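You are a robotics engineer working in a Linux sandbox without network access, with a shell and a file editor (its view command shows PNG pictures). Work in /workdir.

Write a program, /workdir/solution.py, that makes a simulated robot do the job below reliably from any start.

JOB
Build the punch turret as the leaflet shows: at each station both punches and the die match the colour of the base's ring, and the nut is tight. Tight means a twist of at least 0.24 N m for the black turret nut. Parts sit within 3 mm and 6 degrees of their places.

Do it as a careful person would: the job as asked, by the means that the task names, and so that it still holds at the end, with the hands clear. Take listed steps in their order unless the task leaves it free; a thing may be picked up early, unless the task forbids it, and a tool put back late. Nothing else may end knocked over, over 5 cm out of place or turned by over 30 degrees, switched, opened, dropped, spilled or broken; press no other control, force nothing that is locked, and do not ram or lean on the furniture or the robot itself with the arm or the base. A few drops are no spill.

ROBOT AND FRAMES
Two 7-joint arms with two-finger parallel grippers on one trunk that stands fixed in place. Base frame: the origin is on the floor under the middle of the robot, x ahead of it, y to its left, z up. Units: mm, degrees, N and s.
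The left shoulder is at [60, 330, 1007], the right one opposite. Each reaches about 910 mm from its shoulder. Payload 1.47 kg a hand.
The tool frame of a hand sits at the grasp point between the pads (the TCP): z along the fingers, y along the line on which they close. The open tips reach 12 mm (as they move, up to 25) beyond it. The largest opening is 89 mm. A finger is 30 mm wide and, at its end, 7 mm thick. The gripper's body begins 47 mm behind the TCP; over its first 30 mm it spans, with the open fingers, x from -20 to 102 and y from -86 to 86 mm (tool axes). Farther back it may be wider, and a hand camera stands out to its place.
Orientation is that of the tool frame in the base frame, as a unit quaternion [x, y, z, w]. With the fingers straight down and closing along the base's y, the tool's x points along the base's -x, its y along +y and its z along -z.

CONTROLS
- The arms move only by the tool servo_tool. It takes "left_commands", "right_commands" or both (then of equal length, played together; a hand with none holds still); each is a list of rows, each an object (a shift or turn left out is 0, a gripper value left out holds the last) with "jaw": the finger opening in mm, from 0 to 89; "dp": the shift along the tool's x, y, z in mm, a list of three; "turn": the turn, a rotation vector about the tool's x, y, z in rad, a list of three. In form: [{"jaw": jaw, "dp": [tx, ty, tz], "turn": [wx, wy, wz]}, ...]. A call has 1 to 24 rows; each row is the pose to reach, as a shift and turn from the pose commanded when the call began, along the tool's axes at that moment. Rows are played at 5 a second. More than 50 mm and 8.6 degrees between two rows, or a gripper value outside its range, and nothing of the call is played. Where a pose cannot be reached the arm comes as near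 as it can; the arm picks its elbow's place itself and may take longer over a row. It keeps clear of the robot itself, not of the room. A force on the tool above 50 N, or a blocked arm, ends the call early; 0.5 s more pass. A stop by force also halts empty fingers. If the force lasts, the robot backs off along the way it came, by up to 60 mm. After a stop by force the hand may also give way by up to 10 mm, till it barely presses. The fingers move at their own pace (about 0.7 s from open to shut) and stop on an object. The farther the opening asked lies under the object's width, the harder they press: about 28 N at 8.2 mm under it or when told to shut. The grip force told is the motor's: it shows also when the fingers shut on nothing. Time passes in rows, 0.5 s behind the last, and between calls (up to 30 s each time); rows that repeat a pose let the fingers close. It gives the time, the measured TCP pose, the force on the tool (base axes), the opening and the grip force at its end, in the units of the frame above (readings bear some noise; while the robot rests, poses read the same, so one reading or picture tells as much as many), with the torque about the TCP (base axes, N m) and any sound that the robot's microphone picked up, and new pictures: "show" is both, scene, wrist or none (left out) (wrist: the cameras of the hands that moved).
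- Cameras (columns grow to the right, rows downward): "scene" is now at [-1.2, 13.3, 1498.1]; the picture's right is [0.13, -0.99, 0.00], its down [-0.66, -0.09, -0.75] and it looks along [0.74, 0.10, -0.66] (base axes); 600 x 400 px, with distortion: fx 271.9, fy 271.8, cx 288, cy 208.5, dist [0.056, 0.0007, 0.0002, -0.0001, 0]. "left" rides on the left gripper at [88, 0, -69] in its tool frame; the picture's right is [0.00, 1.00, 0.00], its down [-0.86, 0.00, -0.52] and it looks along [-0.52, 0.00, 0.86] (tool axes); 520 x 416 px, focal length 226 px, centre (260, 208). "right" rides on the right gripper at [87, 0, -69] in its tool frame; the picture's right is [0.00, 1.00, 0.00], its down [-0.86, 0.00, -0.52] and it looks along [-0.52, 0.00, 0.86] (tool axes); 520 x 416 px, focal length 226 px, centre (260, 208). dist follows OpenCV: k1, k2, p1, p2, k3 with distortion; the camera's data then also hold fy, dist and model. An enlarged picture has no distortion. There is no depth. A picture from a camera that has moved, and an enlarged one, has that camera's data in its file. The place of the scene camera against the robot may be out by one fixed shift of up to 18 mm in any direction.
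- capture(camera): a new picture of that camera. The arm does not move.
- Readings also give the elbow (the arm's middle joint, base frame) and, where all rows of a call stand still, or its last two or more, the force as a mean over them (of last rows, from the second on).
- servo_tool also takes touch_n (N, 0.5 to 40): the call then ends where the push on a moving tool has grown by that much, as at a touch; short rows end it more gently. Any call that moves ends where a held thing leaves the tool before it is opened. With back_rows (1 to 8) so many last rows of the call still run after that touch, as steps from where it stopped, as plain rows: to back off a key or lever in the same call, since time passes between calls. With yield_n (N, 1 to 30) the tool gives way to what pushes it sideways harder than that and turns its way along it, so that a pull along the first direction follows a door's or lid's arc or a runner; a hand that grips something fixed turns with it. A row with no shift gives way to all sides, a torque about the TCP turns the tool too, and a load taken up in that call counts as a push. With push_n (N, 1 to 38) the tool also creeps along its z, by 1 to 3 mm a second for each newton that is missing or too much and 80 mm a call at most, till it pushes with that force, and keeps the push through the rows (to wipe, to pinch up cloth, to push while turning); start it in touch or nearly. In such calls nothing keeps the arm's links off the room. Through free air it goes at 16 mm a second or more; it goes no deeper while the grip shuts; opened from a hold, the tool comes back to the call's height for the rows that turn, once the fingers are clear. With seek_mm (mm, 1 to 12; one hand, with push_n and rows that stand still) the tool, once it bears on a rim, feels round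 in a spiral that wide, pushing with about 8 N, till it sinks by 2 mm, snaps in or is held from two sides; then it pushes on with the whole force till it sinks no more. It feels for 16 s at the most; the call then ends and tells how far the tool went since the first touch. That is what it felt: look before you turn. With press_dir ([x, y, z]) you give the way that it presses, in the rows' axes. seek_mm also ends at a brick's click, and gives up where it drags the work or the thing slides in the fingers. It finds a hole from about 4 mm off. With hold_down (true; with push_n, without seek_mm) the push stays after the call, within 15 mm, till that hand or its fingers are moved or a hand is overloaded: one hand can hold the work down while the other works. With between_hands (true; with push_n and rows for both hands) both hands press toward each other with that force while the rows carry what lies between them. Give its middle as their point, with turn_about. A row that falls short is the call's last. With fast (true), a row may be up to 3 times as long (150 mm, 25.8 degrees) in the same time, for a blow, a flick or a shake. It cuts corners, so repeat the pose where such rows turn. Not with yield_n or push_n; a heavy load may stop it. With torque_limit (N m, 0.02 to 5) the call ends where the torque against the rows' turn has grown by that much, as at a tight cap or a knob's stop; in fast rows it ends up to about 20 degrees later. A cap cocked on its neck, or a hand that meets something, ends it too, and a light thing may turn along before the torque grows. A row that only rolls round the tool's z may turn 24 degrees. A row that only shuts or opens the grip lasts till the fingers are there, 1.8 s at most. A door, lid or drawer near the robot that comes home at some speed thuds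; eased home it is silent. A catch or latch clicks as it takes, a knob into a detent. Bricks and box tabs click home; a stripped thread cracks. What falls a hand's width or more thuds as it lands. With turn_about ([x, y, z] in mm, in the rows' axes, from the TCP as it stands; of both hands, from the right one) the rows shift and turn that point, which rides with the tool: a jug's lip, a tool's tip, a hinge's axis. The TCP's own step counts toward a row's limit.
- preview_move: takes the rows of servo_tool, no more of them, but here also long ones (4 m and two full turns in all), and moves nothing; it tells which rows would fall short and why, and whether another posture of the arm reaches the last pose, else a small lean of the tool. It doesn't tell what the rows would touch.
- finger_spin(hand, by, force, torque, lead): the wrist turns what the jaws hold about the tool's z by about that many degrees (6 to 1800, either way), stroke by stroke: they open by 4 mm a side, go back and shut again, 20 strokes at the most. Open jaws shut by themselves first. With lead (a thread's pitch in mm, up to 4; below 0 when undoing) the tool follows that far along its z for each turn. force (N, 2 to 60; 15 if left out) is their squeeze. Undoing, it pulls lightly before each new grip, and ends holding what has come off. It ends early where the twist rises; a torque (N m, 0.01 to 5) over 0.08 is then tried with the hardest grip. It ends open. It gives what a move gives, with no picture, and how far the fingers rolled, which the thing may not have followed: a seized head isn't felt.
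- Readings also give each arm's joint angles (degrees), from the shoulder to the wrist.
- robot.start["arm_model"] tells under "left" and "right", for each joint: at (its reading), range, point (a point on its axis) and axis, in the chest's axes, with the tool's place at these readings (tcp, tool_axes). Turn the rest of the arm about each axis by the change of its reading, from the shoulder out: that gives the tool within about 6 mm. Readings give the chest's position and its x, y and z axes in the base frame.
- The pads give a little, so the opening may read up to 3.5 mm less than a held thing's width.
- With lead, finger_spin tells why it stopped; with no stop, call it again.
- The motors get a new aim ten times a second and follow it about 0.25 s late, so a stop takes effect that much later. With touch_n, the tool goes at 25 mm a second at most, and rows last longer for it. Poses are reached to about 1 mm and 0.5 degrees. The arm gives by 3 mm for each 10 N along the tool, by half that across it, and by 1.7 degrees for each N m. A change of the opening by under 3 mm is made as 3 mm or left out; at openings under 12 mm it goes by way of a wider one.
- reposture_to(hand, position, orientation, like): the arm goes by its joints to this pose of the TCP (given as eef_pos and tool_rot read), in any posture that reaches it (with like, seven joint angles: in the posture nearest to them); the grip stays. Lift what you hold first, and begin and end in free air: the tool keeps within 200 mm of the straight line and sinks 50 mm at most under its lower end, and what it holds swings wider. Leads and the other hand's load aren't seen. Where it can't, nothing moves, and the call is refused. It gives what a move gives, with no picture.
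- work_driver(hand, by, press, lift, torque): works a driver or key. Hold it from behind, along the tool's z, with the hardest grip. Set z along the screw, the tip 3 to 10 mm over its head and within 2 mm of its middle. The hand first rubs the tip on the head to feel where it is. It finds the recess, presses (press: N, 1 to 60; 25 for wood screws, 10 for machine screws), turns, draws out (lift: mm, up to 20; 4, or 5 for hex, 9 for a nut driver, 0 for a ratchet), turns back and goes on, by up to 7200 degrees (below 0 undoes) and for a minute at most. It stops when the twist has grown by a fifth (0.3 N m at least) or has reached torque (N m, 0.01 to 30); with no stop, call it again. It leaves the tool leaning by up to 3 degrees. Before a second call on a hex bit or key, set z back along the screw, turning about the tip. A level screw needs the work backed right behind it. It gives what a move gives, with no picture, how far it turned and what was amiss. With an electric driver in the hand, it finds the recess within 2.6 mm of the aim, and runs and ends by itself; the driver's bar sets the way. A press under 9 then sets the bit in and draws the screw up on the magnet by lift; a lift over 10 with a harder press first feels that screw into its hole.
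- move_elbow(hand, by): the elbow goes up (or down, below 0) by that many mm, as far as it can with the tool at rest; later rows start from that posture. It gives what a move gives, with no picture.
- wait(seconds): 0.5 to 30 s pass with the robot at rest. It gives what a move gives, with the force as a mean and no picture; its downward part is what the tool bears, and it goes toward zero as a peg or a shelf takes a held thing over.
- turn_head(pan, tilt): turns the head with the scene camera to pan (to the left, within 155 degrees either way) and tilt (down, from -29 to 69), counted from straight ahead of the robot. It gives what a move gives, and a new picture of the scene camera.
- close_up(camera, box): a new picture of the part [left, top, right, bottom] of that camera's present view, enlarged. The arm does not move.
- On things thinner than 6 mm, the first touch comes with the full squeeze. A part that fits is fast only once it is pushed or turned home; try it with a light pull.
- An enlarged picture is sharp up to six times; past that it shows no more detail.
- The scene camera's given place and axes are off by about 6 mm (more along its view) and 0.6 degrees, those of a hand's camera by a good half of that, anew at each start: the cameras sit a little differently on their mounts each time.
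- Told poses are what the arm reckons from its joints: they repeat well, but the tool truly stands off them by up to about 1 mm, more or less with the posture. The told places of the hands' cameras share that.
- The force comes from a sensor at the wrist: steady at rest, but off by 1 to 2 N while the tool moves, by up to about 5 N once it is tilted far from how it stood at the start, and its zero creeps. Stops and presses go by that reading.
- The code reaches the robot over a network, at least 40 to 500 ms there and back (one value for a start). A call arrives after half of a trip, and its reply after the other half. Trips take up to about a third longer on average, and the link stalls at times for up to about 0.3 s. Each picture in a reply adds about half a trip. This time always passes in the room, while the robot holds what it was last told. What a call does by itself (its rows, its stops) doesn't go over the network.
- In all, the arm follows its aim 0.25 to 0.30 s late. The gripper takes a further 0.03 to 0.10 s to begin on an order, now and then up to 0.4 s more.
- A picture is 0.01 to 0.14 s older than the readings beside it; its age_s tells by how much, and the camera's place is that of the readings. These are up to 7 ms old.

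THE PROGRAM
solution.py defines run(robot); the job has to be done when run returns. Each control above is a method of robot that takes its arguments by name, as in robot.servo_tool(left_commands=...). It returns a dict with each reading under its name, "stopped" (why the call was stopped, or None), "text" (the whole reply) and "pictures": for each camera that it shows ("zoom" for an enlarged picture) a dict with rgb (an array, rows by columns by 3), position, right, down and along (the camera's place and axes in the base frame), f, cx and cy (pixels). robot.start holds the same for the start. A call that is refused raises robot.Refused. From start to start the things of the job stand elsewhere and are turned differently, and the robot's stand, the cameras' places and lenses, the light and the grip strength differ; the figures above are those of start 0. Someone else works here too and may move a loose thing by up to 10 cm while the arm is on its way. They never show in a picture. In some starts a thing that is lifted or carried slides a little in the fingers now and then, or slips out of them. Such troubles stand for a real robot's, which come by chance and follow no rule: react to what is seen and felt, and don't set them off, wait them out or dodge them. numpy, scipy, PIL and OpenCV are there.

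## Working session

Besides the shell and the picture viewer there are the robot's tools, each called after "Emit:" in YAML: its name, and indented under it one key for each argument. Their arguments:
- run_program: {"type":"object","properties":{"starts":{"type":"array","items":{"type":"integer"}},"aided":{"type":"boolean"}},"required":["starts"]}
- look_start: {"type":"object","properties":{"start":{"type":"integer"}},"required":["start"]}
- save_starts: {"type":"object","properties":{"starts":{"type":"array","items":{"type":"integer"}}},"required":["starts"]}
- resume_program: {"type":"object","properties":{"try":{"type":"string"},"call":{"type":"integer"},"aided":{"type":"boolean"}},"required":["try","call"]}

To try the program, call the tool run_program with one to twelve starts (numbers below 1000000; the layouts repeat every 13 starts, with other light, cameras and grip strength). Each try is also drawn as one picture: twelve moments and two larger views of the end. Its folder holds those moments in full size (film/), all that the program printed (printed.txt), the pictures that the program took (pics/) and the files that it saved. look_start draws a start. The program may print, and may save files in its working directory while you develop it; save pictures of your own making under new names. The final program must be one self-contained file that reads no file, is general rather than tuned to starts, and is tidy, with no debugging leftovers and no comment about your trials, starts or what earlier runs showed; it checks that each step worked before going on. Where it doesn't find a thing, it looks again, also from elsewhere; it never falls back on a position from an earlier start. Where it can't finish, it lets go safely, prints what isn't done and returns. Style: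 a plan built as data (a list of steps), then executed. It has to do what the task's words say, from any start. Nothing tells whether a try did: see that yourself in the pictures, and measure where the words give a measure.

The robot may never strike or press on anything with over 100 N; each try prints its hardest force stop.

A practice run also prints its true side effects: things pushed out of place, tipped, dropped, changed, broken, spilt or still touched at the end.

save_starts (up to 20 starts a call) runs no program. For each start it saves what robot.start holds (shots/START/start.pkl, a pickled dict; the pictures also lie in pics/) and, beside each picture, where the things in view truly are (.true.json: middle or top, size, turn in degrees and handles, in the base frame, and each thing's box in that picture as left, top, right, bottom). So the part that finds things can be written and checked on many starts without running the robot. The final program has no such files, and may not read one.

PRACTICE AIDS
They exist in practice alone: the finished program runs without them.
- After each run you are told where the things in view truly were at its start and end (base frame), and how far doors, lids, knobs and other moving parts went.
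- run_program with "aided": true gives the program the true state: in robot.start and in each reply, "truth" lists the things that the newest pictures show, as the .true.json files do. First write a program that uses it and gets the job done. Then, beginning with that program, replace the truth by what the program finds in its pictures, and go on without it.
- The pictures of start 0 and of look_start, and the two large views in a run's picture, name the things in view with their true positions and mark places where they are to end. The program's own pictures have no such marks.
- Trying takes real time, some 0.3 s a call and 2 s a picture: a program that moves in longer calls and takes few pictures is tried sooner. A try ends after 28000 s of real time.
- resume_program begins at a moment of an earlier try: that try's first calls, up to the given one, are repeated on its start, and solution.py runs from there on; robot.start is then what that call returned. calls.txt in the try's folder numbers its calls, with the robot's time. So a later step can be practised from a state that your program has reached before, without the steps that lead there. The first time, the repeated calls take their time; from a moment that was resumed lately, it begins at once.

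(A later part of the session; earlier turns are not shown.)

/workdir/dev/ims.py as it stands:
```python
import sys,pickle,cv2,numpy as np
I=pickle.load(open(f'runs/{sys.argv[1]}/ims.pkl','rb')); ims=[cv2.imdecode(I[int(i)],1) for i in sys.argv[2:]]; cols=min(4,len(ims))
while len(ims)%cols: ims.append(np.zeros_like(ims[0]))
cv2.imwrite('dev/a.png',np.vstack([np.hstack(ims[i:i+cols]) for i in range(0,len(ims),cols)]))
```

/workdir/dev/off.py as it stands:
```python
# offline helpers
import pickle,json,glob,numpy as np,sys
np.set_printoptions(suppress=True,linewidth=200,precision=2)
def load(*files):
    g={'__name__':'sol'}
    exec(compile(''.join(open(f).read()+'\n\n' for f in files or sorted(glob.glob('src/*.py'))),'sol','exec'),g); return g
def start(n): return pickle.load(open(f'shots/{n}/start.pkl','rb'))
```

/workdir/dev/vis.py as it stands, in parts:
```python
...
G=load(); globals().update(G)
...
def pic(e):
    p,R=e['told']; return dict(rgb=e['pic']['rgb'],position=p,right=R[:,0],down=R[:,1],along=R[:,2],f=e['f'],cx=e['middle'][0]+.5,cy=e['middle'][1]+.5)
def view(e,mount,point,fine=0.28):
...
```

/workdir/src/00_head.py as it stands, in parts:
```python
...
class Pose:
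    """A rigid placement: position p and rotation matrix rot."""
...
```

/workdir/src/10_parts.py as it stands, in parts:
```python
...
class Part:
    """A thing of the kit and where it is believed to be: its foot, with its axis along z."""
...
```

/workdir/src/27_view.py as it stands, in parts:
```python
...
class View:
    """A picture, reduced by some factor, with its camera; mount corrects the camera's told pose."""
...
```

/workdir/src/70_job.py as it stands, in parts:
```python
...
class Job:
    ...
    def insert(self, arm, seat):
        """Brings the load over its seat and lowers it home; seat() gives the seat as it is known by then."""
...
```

```bash
cd /workdir; cut -c1-220 runs/026_start0/log.txt | awk 'NR<18 || /== 8/ {f=1} NR==18{f=0} f' | head -60; echo; cut -c1-220 runs/026_start2/log.txt | head -70
```

```text
== 0 calibrate the right hand camera #0 t0 real0
  [0] #10 base 1.00  d [-1.5 -1.9  6.8] lean0.3 yaw-0.4 err[-2.5  0.1  8.7] tilt0 dyaw-0.4
  [1] #15 base 1.00  d [1.  2.1 6.3] lean0.3 yaw-0.4 err[-1.5  1.7  8.1] tilt0 dyaw-0.4
  [2] #20 base 1.00  d [ 0.1 -6.6  6.4] lean0.3 yaw-0.4 err[-1.8 -4.   8.3] tilt0 dyaw-0.4
  [3] #24 base 1.00  d [-1.9  3.2  6.6] lean0.3 yaw-0.4 err[-3.3 -1.3  8.4] tilt0 dyaw-0.4
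  [4] #28 base 1.00  d [1.4 2.1 6.8] lean0.3 yaw-0.4 err[-1.8  0.8  8.7] tilt0 dyaw-0.4
  [5] #32 base 1.00  d [-1.6 -5.7  5.5] lean0.3 yaw-0.4 err[-3.6 -4.5  7.4] tilt0 dyaw-0.4
  mount [2.  0.3 7.1] [ 0.23  0.09 -0.11] err[-0.  -1.2  1.8] tilt0 dyaw-0.4
== 1 calibrate the left hand camera #32 t44 real63
  [6] #36 base 1.00  d [ 4.8 -1.7 -9.2] lean0.1 yaw-0.4 err[ 4.9 -2.8 -7.3] tilt0 dyaw-0.4
  [7] #39 base 0.99  d [-5.2 -5.4 -7.2] lean0.2 yaw-0.5 err[-0.1 -8.1 -5.4] tilt0 dyaw-0.5
  [8] #43 base 0.99  d [ 6.8 12.6 -6.7] lean0.1 yaw-0.3 err[ 6.2  4.2 -4.9] tilt0 dyaw-0.3
  [9] #47 base 1.00  d [ 0.6 -7.5 -7.4] lean0.1 yaw-0.3 err[ 6.8 -3.1 -5.6] tilt0 dyaw-0.3
  [10] #50 base 1.00  d [-4.8 -2.4 -9.3] lean0.2 yaw-0.4 err[ 2.2 -5.3 -7.4] tilt0 dyaw-0.4
  mount [-0.   5.3 -9.5] [-0.04 -0.14 -0.06] err[-0.6  0.2  1.8] tilt0 dyaw-0.3
== 2 find the parts #50 t73 real98
  [11] #54 base 0.99  d [-3.8  1.2  2.8] lean0.2 yaw0.1 err[-4.3  1.2  4.6] tilt0 dyaw0.1
== 8 fit the lower punch at the far left #178 t230 real320
  [43] #184 red lower punch 0.77  d [-2.6  1.4  3.1] lean0.3  err[-1.4  0.9  3.1] tilt0
  [44] #187 red lower punch 0.71  d [ 0.2 -0.2 -1.7] lean0.1  err[-1.   0.4  1.5] tilt0
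  grip left w18.9 h-50 c7.2 [ 38  32   9 107  -6 -19  -1]
   OFF #190 left dt2.6 way40 off97 [ 37.  30.  10. 106.  -6. -16.  -0.] -> [ 34.  29.  23. 100.  51. -12. -58.] got [ 40.  28.  -1. 101. -46. -13.  40.] at [ 568. -202. 1013.] None | 
SETBACK #190 t248 the red lower punch slipped out of the left hand
  [45] hunt red lower punch [(0.83, [624.0, -239.0, 909.0], 94), (0.83, [625.0, -239.0, 908.0], 94), (0.82, [624.0, -239.0, 908.0], 93)] [([625.0, -239.0, 909.0], 93), ([542.0, 68.0, 949.0], 0)]
  [46] hunt red lower punch [(0.81, [624.0, -239.0, 910.0], 93), (0.72, [625.0, -238.0, 905.0], 88), (0.64, [624.0, -239.0, 910.0], 93)] [([625.0, -239.0, 909.0], 93), ([542.0, 68.0, 949.0], 0)]
  [47] #204 red lower punch 0.82  d [ 0.3 -1.7 -2. ] lean90.4  err[-0.6 -1.4  1.5] tilt93
SETBACK #204 t270 no hand can get at the red lower punch
  [48] hunt red lower punch [(0.84, [624.0, -240.0, 909.0], 91), (0.74, [624.0, -240.0, 909.0], 91), (0.67, [624.0, -239.0, 911.0], 92)] [([625.0, -239.0, 909.0], 93), ([542.0, 68.0, 949.0], 0)]
  [49] hunt red lower punch [(0.82, [624.0, -240.0, 911.0], 90), (0.8, [625.0, -240.0, 911.0], 91), (0.69, [624.0, -239.0, 914.0], 91)] [([625.0, -239.0, 909.0], 93), ([542.0, 68.0, 949.0], 0)]
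  [50] #217 red lower punch 0.74  d [ 0.8  0.  -0.6] lean91.8  err[ 0.3 -1.2  0.3] tilt93
SETBACK #217 t293 no hand can get at the red lower punch
  [51] hunt red lower punch [(0.88, [626.0, -240.0, 908.0], 91), (0.82, [626.0, -240.0, 908.0], 90), (0.74, [626.0, -237.0, 906.0], 86)] [([625.0, -239.0, 909.0], 93), ([542.0, 68.0, 949.0], 0)]
  [52] hunt red lower punch [(0.86, [625.0, -240.0, 909.0], 91), (0.85, [625.0, -240.0, 909.0], 91), (0.74, [625.0, -238.0, 910.0], 89)] [([625.0, -239.0, 909.0], 93), ([542.0, 68.0, 949.0], 0)]
  [53] #229 red lower punch 0.78  d [-0.6 -1.5  2.7] lean90.2  err[-1.4 -2.6  3. ] tilt93
SETBACK #229 t316 no hand can get at the red lower punch
  [54] hunt red lower punch [(0.88, [625.0, -240.0, 909.0], 90), (0.78, [626.0, -240.0, 908.0], 91), (0.71, [625.0, -238.0, 909.0], 90)] [([625.0, -239.0, 909.0], 93), ([542.0, 68.0, 949.0], 0)]
  [55] hunt red lower punch [(0.86, [625.0, -240.0, 909.0], 91), (0.83, [625.0, -240.0, 909.0], 91), (0.75, [625.0, -238.0, 911.0], 89)] [([625.0, -239.0, 909.0], 93), ([542.0, 68.0, 949.0], 0)]
  [56] #241 red lower punch 0.80  d [-0.4 -1.7  2.3] lean90.2  err[-1.2 -2.6  3.1] tilt93
SETBACK #241 t340 no hand can get at the red lower punch

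== 0 calibrate the right hand camera #0 t0 real0
  [0] #10 base 0.98  d [-15.2   4.1   5.7] lean0.5 yaw3.6 err[1.2 4.9 8.1] tilt0 dyaw0.6
  [1] #15 base 1.00  d [-1.5 -3.   6.9] lean0.6 yaw3.4 err[-0.4  2.2  9.2] tilt0 dyaw0.4
  [2] #20 base 0.99  d [-2.6  1.7  5.8] lean0.5 yaw3.5 err[-2.   2.7  8.1] tilt0 dyaw0.5
  [3] #24 base 1.00  d [1.1 0.4 6.2] lean0.6 yaw3.6 err[-1.8  3.6  8.5] tilt0 dyaw0.6
  [4] #29 base 1.00  d [ 5.5 -1.   7.1] lean0.6 yaw3.5 err[3.6 2.9 9.4] tilt0 dyaw0.5
  [5] #33 base 1.00  d [-6.3 -0.3  6.1] lean0.5 yaw3.6 err[-2.1  2.   8.4] tilt0 dyaw0.6
  mount [ 2.  -0.2  4.8] [-0.77 -0.23  0.18] err[-1.   1.7  2.3] tilt0 dyaw0.4
== 1 calibrate the left hand camera #33 t55 real74
  [6] #37 base 1.00  d [-0.5 -3.8  3.5] lean0.3 yaw2.8 err[-0.9 -2.1  5.8] tilt0 dyaw-0.2
  [7] #40 base 1.00  d [0.1 1.8 3.6] lean0.3 yaw2.7 err[-1.  -0.6  5.9] tilt0 dyaw-0.3
  [8] #45 base 1.00  d [-0.1 -2.3  3.7] lean0.2 yaw2.8 err[-1.1 -2.3  6. ] tilt0 dyaw-0.2
  [9] #49 base 1.00  d [-0.8  1.3  3.3] lean0.3 yaw2.8 err[-1.7 -1.3  5.6] tilt0 dyaw-0.2
  [10] #52 base 1.00  d [-0.2 -0.8  3.4] lean0.3 yaw2.8 err[-1.9 -2.   5.7] tilt0 dyaw-0.2
  mount [1.1 0.5 3.6] [ 0.08 -0.31 -0.09] err[-0.8 -1.3  2.3] tilt0 dyaw-0.1
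== 2 find the parts #52 t87 real108
  [11] #56 base 1.00  d [8.7 0.5 9. ] lean0.5 yaw2.6 err[ 7.  -0.5 11.3] tilt0 dyaw-0.4
== 3 bring the base within reach #58 t89 real126
  [12] #62 base 0.98  d [ 0.   3.1 -0.2] lean0.2 yaw3.5 err[-0.4  1.8  2.1] tilt0 dyaw0.5
  [13] #65 base 0.95  d [0.4 0.4 0.4] lean0.1 yaw3.5 err[-0.3  2.1  2.5] tilt0 dyaw0.5
  grip right w20.0 h94 c2.8 [  19   27    9   92   68   55 -107]
  [14] #76 base 0.96  d [0.5 0.2 1.9] lean0.1 yaw-2.3 err[-1.   2.7  1.9] tilt0 dyaw0.7
== 4 read the colours of the rings #76 t119 real164
  [15] #79 base 0.99  d [ 0.  -0.2  0.4] lean0.1 yaw-2.3 err[-1.   2.9  2.3] tilt0 dyaw0.7
== 5 fit the lower punch at the far right #79 t122 real167
  [16] #84 green lower punch 0.83  d [-1.8  4.7  4.7] lean0.3  err[-1.5  3.3  4.7] tilt0
  [17] #87 green lower punch 0.73  d [ 0.6 -0.3 -1.3] lean0.4  err[-0.7  2.9  3.4] tilt0
  grip right w18.8 h0 c11.3 [  0  17  44 134  64 -49 -41]
  [18] #97 green lower punch 0.52 NO d [-0.5  6.1  2.4] lean0.7  err[-1.3  8.2 29.7] tilt1
  [19] #97 green lower punch 0.86  d [-0.3 12.1 -0.8] lean15.0  err[ 0.6  3.1 24.9] tilt1
  [20] #97 base 0.99  d [ 0.3  0.3 -0. ] lean0.2 yaw-2.3 err[-0.6  3.3  2.3] tilt0 dyaw0.7
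  [21] #100 green lower punch 0.85  d [-0.8  0.9  0.2] lean0.2  err[-2.6 19.2 19.1] tilt40
  [22] #100 base 0.91  d [-0.2  0.6  0.3] lean0.2 yaw-2.3 err[-0.8  3.9  2.6] tilt0 dyaw0.7
  [23] #104 green lower punch 0.45 NO d [ 1.3  1.9 -1. ] lean0.3  err[-2.2 26.4 11.2] tilt61
  [24] #104 green lower punch 0.45 NO d [ 1.6  1.8 -1.2] lean0.5  err[-2.1 26.4 11. ] tilt61
  seated True over -2.4 drop 0.0 h97
  [25] #109 base 1.00  d [ 0.2 -0.2 -0.2] lean0.2 yaw-2.3 err[-0.5  3.8  2.4] tilt0 dyaw0.7
  [26] #109 green lower punch 0.41 NO d [ -4.7 -11.9   1.4] lean0.4  err[ 19.  131.7  10. ] tilt0
SETBACK #109 t164 the green lower punch does not sit right
  [27] hunt green lower punch [(0.62, [551.0, 61.0, 957.0], 0), (0.55, [550.0, 61.0, 954.0], 0), (0.39, [546.0, 65.0, 935.0], 0)] [([588.0, -76.0, 943.0], 0), ([819.0, 224.0, 901.0], 93)]
  [28] hunt green lower punch [(0.42, [538.0, 64.0, 964.0], 1), (0.35, [548.0, 97.0, 922.0], 92), (0.32, [570.0, 82.0, 923.0], 93)] [([588.0, -76.0, 943.0], 0), ([819.0, 224.0, 901.0], 93)]
  [29] hunt green lower punch [(0.8, [820.0, 221.0, 902.0], 92), (0.77, [819.0, 221.0, 902.0], 91), (0.69, [823.0, 221.0, 902.0], 88)] [([588.0, -76.0, 943.0], 0), ([819.0, 224.0, 901.0], 93)]
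  [30] hunt green lower punch [(0.86, [818.0, 222.0, 902.0], 90), (0.83, [818.0, 222.0, 902.0], 90), (0.68, [820.0, 222.0, 903.0], 87)] [([588.0, -76.0, 943.0], 0), ([819.0, 224.0, 901.0], 93)]
  [31] #135 green lower punch 0.82  d [-1.8  0.1  2.5] lean90.6  err[-2.5 -1.5  3.1] tilt93
SETBACK #135 t208 no hand can get at the green lower punch
  [32] hunt green lower punch [(0.72, [818.0, 222.0, 905.0], 88), (0.68, [818.0, 223.0, 905.0], 89), (0.59, [819.0, 222.0, 907.0], 90)] [([588.0, -76.0, 943.0], 0), ([819.0, 224.0, 901.0], 93)]
  [33] hunt green lower punch [(0.85, [818.0, 222.0, 902.0], 90), (0.77, [818.0, 222.0, 903.0], 89), (0.69, [820.0, 222.0, 905.0], 88)] [([588.0, -76.0, 943.0], 0), ([819.0, 224.0, 901.0], 93)]
  [34] #147 green lower punch 0.84  d [-1.5 -0.1  1.9] lean90.6  err[-2.2 -1.8  2.8] tilt93
SETBACK #147 t230 no hand can get at the green lower punch
  [35] hunt green lower punch [(0.75, [817.0, 223.0, 905.0], 87), (0.67, [817.0, 223.0, 906.0], 87), (0.19, [653.0, 89.0, 919.0], 90)] [([588.0, -76.0, 943.0], 0), ([819.0, 224.0, 901.0], 93)]
  [36] hunt green lower punch [(0.87, [818.0, 222.0, 902.0], 90), (0.82, [818.0, 222.0, 902.0], 90), (0.7, [820.0, 222.0, 904.0], 87)] [([588.0, -76.0, 943.0], 0), ([819.0, 224.0, 901.0], 93)]
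  [37] #159 green lower punch 0.80  d [-1.8  0.2  1.8] lean90.4  err[-2.4 -1.4  3. ] tilt93
SETBACK #159 t251 no hand can get at the green lower punch
  [38] hunt green lower punch [(0.84, [818.0, 222.0, 903.0], 88), (0.68, [817.0, 223.0, 907.0], 86), (0.4, [615.0, 117.0, 919.0], 90)] [([588.0, -76.0, 943.0], 0), ([819.0, 224.0, 901.0], 93)]
  [39] hunt green lower punch [(0.86, [819.0, 222.0, 902.0], 90), (0.77, [819.0, 222.0, 902.0], 90), (0.72, [821.0, 222.0, 904.0], 87)] [([588.0, -76.0, 943.0], 0), ([819.0, 224.0, 901.0], 93)]
  [40] #171 green lower punch 0.76  d [-1.3 -0.2  1.5] lean90.4  err[-1.6 -1.3  2.5] tilt93
SETBACK #171 t274 no hand can get at the green lower punch
```

```bash
cd /workdir; python3 dev/ims.py 026_start2 16 17 18 19 21 23 26 30; cp dev/a.png dev/b.png; python3 dev/ims.py 026_start0 44 45 46 47; python3 -c "
import cv2,numpy as np
cv2.imwrite('dev/a.png',np.vstack([cv2.imread('dev/b.png'),cv2.imread('dev/a.png')]))"; grep -E '^#(8[0-9]|9[0-9]) ' runs/026_start2/moves.txt | cut -c1-220; sed -n 84,104p runs/026_start2/calls.txt | tr '\n' ';'; echo;  grep -E 'off[0-9][0-9]' runs/026_start*/moves.txt | cut -c1-250
```

```text
#81 right dt2.8 way84 off3 [  15.   12.    5.  107.   66.   50. -100.] -> [ -6.  -9.  50. 131. 100. -33. -70.] got [ -3.  -8.  48. 131.  99. -34. -69.] at [ 524. -146. 1065.] None | 
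#82 right dt1.5 way20 off2 [ -3.  -8.  48. 131.  99. -34. -69.] -> [ -2.   3.  48. 136.  79. -41. -50.] got [ -3.   3.  50. 136.  79. -41. -50.] at [ 542. -139. 1015.] None | 
#92 right dt2.7 way40 off5 [ -0.  13.  44. 132.  70. -45. -46.] -> [-33.   7.  78. 113. 102. -43. -85.] got [-28.   6.  74. 112. 103. -43. -86.] at [ 577. -135. 1108.] None | 
#93 right dt2.1 way57 off2 [-28.   6.  74. 112. 103. -43. -86.] -> [-45. -16.  69. 125.  96.  16. -88.] got [-42. -14.  67. 125.  96.  14. -88.] at [ 591.  -90. 1076.] None | 
#94 right dt1.5 way29 off2 [-42. -14.  67. 125.  96.  14. -88.] -> [ -20.    7.   40.  116.   75.   36. -102.] got [ -18.    7.   38.  116.   76.   37. -103.] at [ 606.  -46. 1044.] None | 
#95 right dt1.8 way36 off2 [ -18.    7.   38.  116.   76.   37. -103.] -> [  12.   29.    1.   87.   64.   73. -110.] got [  11.   29.    3.   86.   63.   73. -110.] at [ 621.   -2. 1012.] None | 
84 130.8 s close_up;85 132.2 s servo_tool;86 134.0 s servo_tool;87 134.3 s close_up;88 135.6 s servo_tool;89 136.6 s servo_tool;90 138.0 s servo_tool;91 139.4 s servo_tool;92 142.1 s reposture_to;93 144.2 s reposture_to;94 145.7 s reposture_to;95 147.5 s reposture_to;96 148.8 s wait;97 149.0 s close_up;98 151.0 s servo_tool;99 152.3 s wait;100 152.5 s close_up;101 154.7 s servo_tool;102 156.9 s servo_tool;103 158.2 s wait;104 158.4 s close_up;
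runs/026_start0/moves.txt:#190 left dt2.6 way40 off97 [ 37.  30.  10. 106.  -6. -16.  -0.] -> [ 34.  29.  23. 100.  51. -12. -58.] got [ 40.  28.  -1. 101. -46. -13.  40.] at [ 568. -202. 1013.] None | 
```

View /workdir/dev/a.png

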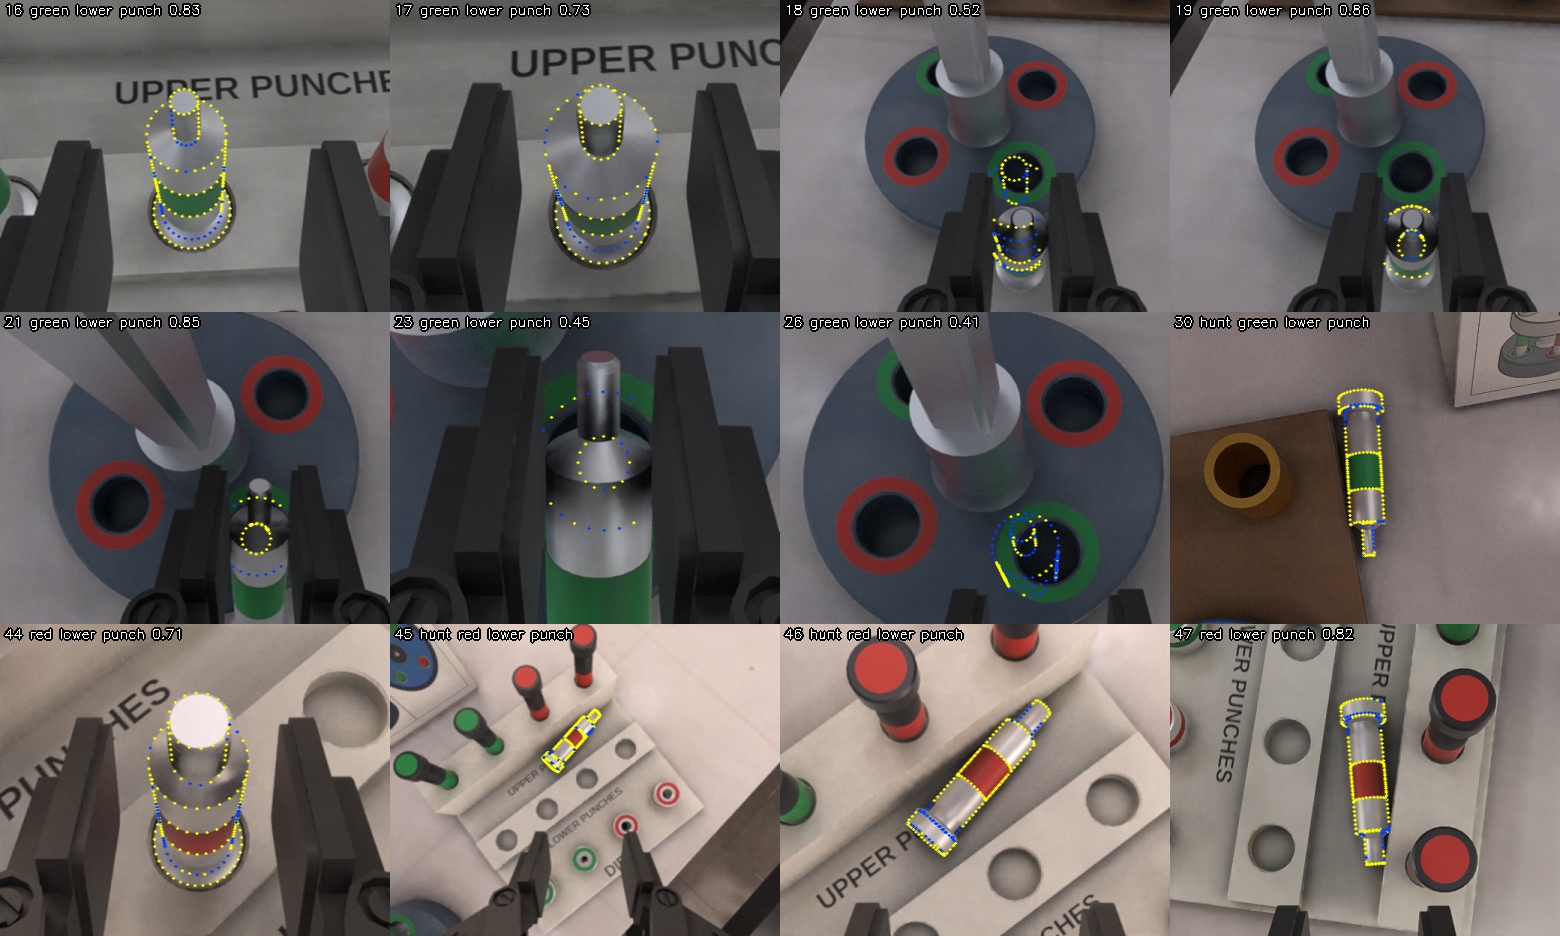

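```bash
cd /workdir; cat > dev/data.py <<'P'
import sys,pickle,glob; sys.path.insert(0,'dev')
from vis import *
def load(run): return pickle.load(open(f'runs/{run}/fails.pkl','rb'))
def view_of(v,reduce=None):
    pic,red,tool,jaw,m=v; pic=dict(pic,rgb=cv2.imdecode(pic['rgb'],1)) if pic['rgb'].ndim<3 else pic
    V=View(pic,Pose(*m),reduce or red,tool and Pose(*tool),jaw); V.pic=pic; return V
def part_of(t):
    p=Part(t[0],t[1],None if t[2] is None else Pose(t[2],t[3])); p.fitted,p.lost=t[4:6]; return p
P
python3 - <<'P'
import sys; sys.path.insert(0,'dev')
from data import *
seen={}
for run in ('026_start0','026_start2','025_start1'):
    for f in load(run):
        for t in f['truth'] or []:
            if 'board' in t['name'] or 'nut' in t['name'] or 'leaf' in t['name']: seen[run,t['name']]={k:v for k,v in t.items() if k!='box'}
for k,v in seen.items(): print(k,v)
F={f['no']:f for f in load('026_start0')}; G={f['no']:f for f in load('026_start2')}
ims=[view_of(x['views'][0]).pic['rgb'][...,::-1] for x in (F[45],F[47],G[30],F[46])]
cv2.imwrite('dev/a.png',cv2.resize(np.vstack([np.hstack(ims[:2]),np.hstack(ims[2:])]),None,fx=1.4,fy=1.4))
P
```

```text
('025_start1', 'black turret nut') {'name': 'black turret nut', 'centre': [849.0, 391.0, 908.0], 'size': [33.0, 33.0, 16.0], 'yaw': 92.0, 'tilt': 0, 'foot_top_z': [900.0, 916.0]}
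('025_start1', 'punch and die board') {'name': 'punch and die board', 'centre': [573.0, -185.0, 915.0], 'size': [260.0, 240.0, 50.0], 'yaw': -78.0, 'tilt': 0, 'foot_top_z': [890.0, 940.0]}
('025_start1', 'turret parts board') {'name': 'turret parts board', 'centre': [680.0, 345.0, 895.0], 'size': [170.0, 420.0, 10.0], 'yaw': -88.0, 'tilt': 0, 'foot_top_z': [890.0, 900.0]}
```

View /workdir/dev/a.png

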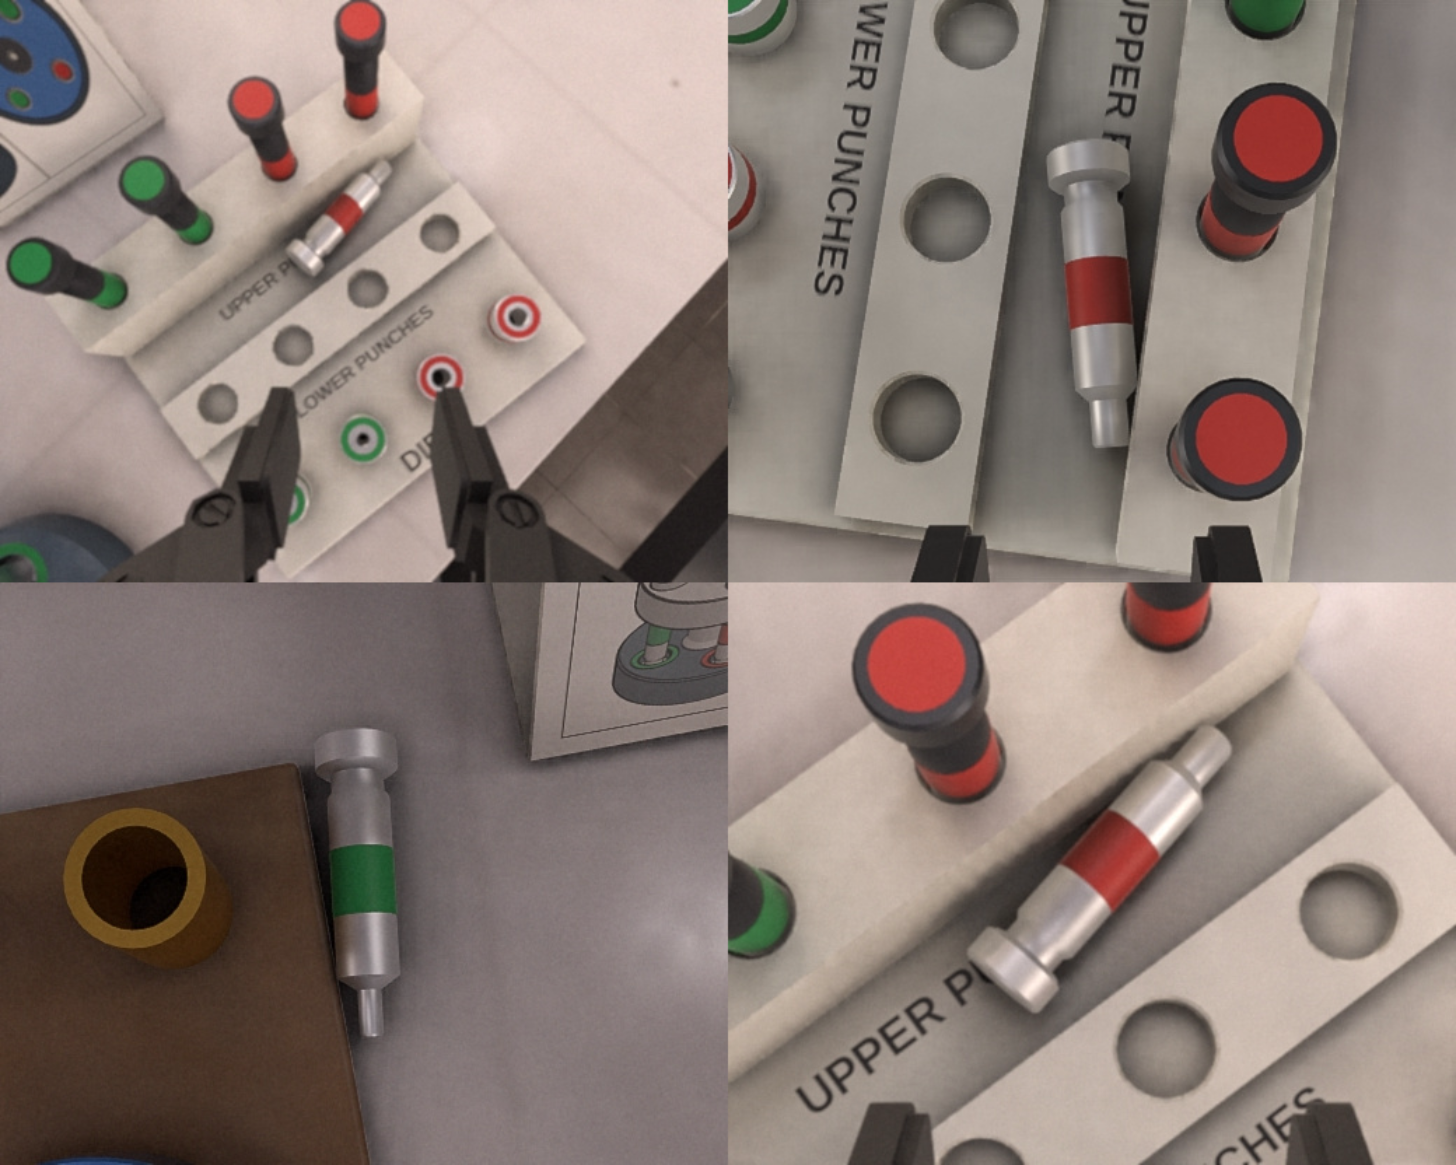

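```bash
cd /workdir; cat dev/vis.py | head -40; python3 - <<'P'
import sys; sys.path.insert(0,'dev')
from data import *
import json
tiles=[]
for n in range(13):
    s=start(n); pic=s['pictures']['scene']
    ax=np.array([pic['right'],pic['down'],pic['along']]); c=np.array(pic['position'])
    xs=np.arange(1050,380,-2.); ys=np.arange(500,-420,-2.)
    X,Y=np.meshgrid(xs,ys,indexing='ij'); P=np.dstack([X,Y,0*X+890])-c; Q=P@ax.T
    u,v=Q[...,0]/Q[...,2],Q[...,1]/Q[...,2]; r2=u*u+v*v; d=pic.get('dist',[0,0]); k=1+d[0]*r2+d[1]*r2*r2
    im=cv2.remap(pic['rgb'][...,::-1].copy(),np.float32(pic['f']*u*k+pic['cx']-.5),np.float32(pic.get('fy',pic['f'])*v*k+pic['cy']-.5),cv2.INTER_CUBIC)
    im=cv2.convertScaleAbs(im,alpha=170/np.median(im))
    for x in (800,900): cv2.line(im,(0,(1050-x)//2),(459,(1050-x)//2),(0,255,255),1)
    for y in (200,0,-200): cv2.line(im,((500-y)//2,0),((500-y)//2,334),(0,255,255),1)
    cv2.putText(im,str(n),(4,20),0,.7,(0,0,255),2); tiles.append(im[:260,40:420])
tiles+= [tiles[0]*0]*3
cv2.imwrite('dev/a.png',np.vstack([np.hstack(tiles[i:i+4]) for i in range(0,16,4)]))
P
```

```text
import sys; sys.path.insert(0,'dev')
from off import *
import cv2
G=load(); globals().update(G)
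NAMES={'turret base':'base','silver die table':'die table','blue punch guide':'guide','brass turret spacer':'spacer'}
def conv(T):
    out=[]
    for t in T or []:
        n=t['name']; k,c=(NAMES[n],None) if n in NAMES else ('nut',None) if 'nut' in n else (n.split(' ',1)[1],n.split()[0])
        if k in('base','die table','guide','spacer','nut','die','lower punch','upper punch'):
            p=Part(k,c,None); p.pose=Pose(np.array(t['centre'])-UP*p.height/2,turn(UP*(t['yaw']+90))); p.t=t; out.append(p)
    return out
def pic(e):
    p,R=e['told']; return dict(rgb=e['pic']['rgb'],position=p,right=R[:,0],down=R[:,1],along=R[:,2],f=e['f'],cx=e['middle'][0]+.5,cy=e['middle'][1]+.5)
def view(e,mount,point,fine=0.28):
    d=(np.array(point)-e['told'][0])@e['told'][1][:,2]; v=View(pic(e),mount,max(1,fine*e['f']/d),Pose(*e['tool']),e['width']); v.rgb=e['pic']['rgb']; return v
def draw(v,parts,others,text='',W=520,H=416):
    im=cv2.resize(v.rgb[...,::-1],(W,H)).copy(); s=W/v.size[0]
    m=cv2.resize(v.free,(W,H),interpolation=cv2.INTER_NEAREST); cs,_=cv2.findContours(m,cv2.RETR_LIST,cv2.CHAIN_APPROX_SIMPLE); cv2.drawContours(im,cs,-1,(255,0,255),1)
    P,pl,w,f=v.measure(parts,others,.9)
    if len(P):
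        miss=(pl*(P-v.camera.p)).sum(1); g=max(.3,.6*v.pixel_size(parts[0].middle))
        for u,ok in zip((v.project(P)+.5)*s-.5,f&(abs(miss)<2*g)): cv2.circle(im,(int(u[0]*8),int(u[1]*8)),10,(0,255,255) if ok else (255,60,0),-1,cv2.LINE_AA,3)
    cv2.putText(im,text,(4,14),0,.5,(0,0,0),3); cv2.putText(im,text,(4,14),0,.5,(255,255,255),1); return im
def sheet(ims,cols,sc=.7,out='dev/a.png'):
    ims=[cv2.resize(i,None,fx=sc,fy=sc,interpolation=cv2.INTER_AREA) for i in ims]
    while len(ims)%cols: ims.append(np.zeros_like(ims[0]))
    cv2.imwrite(out,np.vstack([np.hstack(ims[i:i+cols]) for i in range(0,len(ims),cols)]))
def kind(e): return e['parts'][e['idx']][0] if e['idx'] is not None else None
def calib(L,side):
    mount=Pose([0,0,0]); V=[]; base=None
    E=[e for e in L if e['side']==side and kind(e)=='lower punch' and e['tag'] in('wide','done')]
    for e in E:
        T=conv(e['truth']); b=[p for p in T if p.kind=='base'][0]; base=base or b
        v=view(e,mount,base.pose(UP*28)); V.append(v); oth=[p for p in T if p is not b]
        if len(V)==1:
            s,d=v.best_shift([base],oth,20); mount.p=mount.p-v.camera.rot.T@d
        m=align([base],V,oth,[.3,.3,.01,.001,.001,1],4,[6,6,6,.5,.5,.5])
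    return mount,base,m
```

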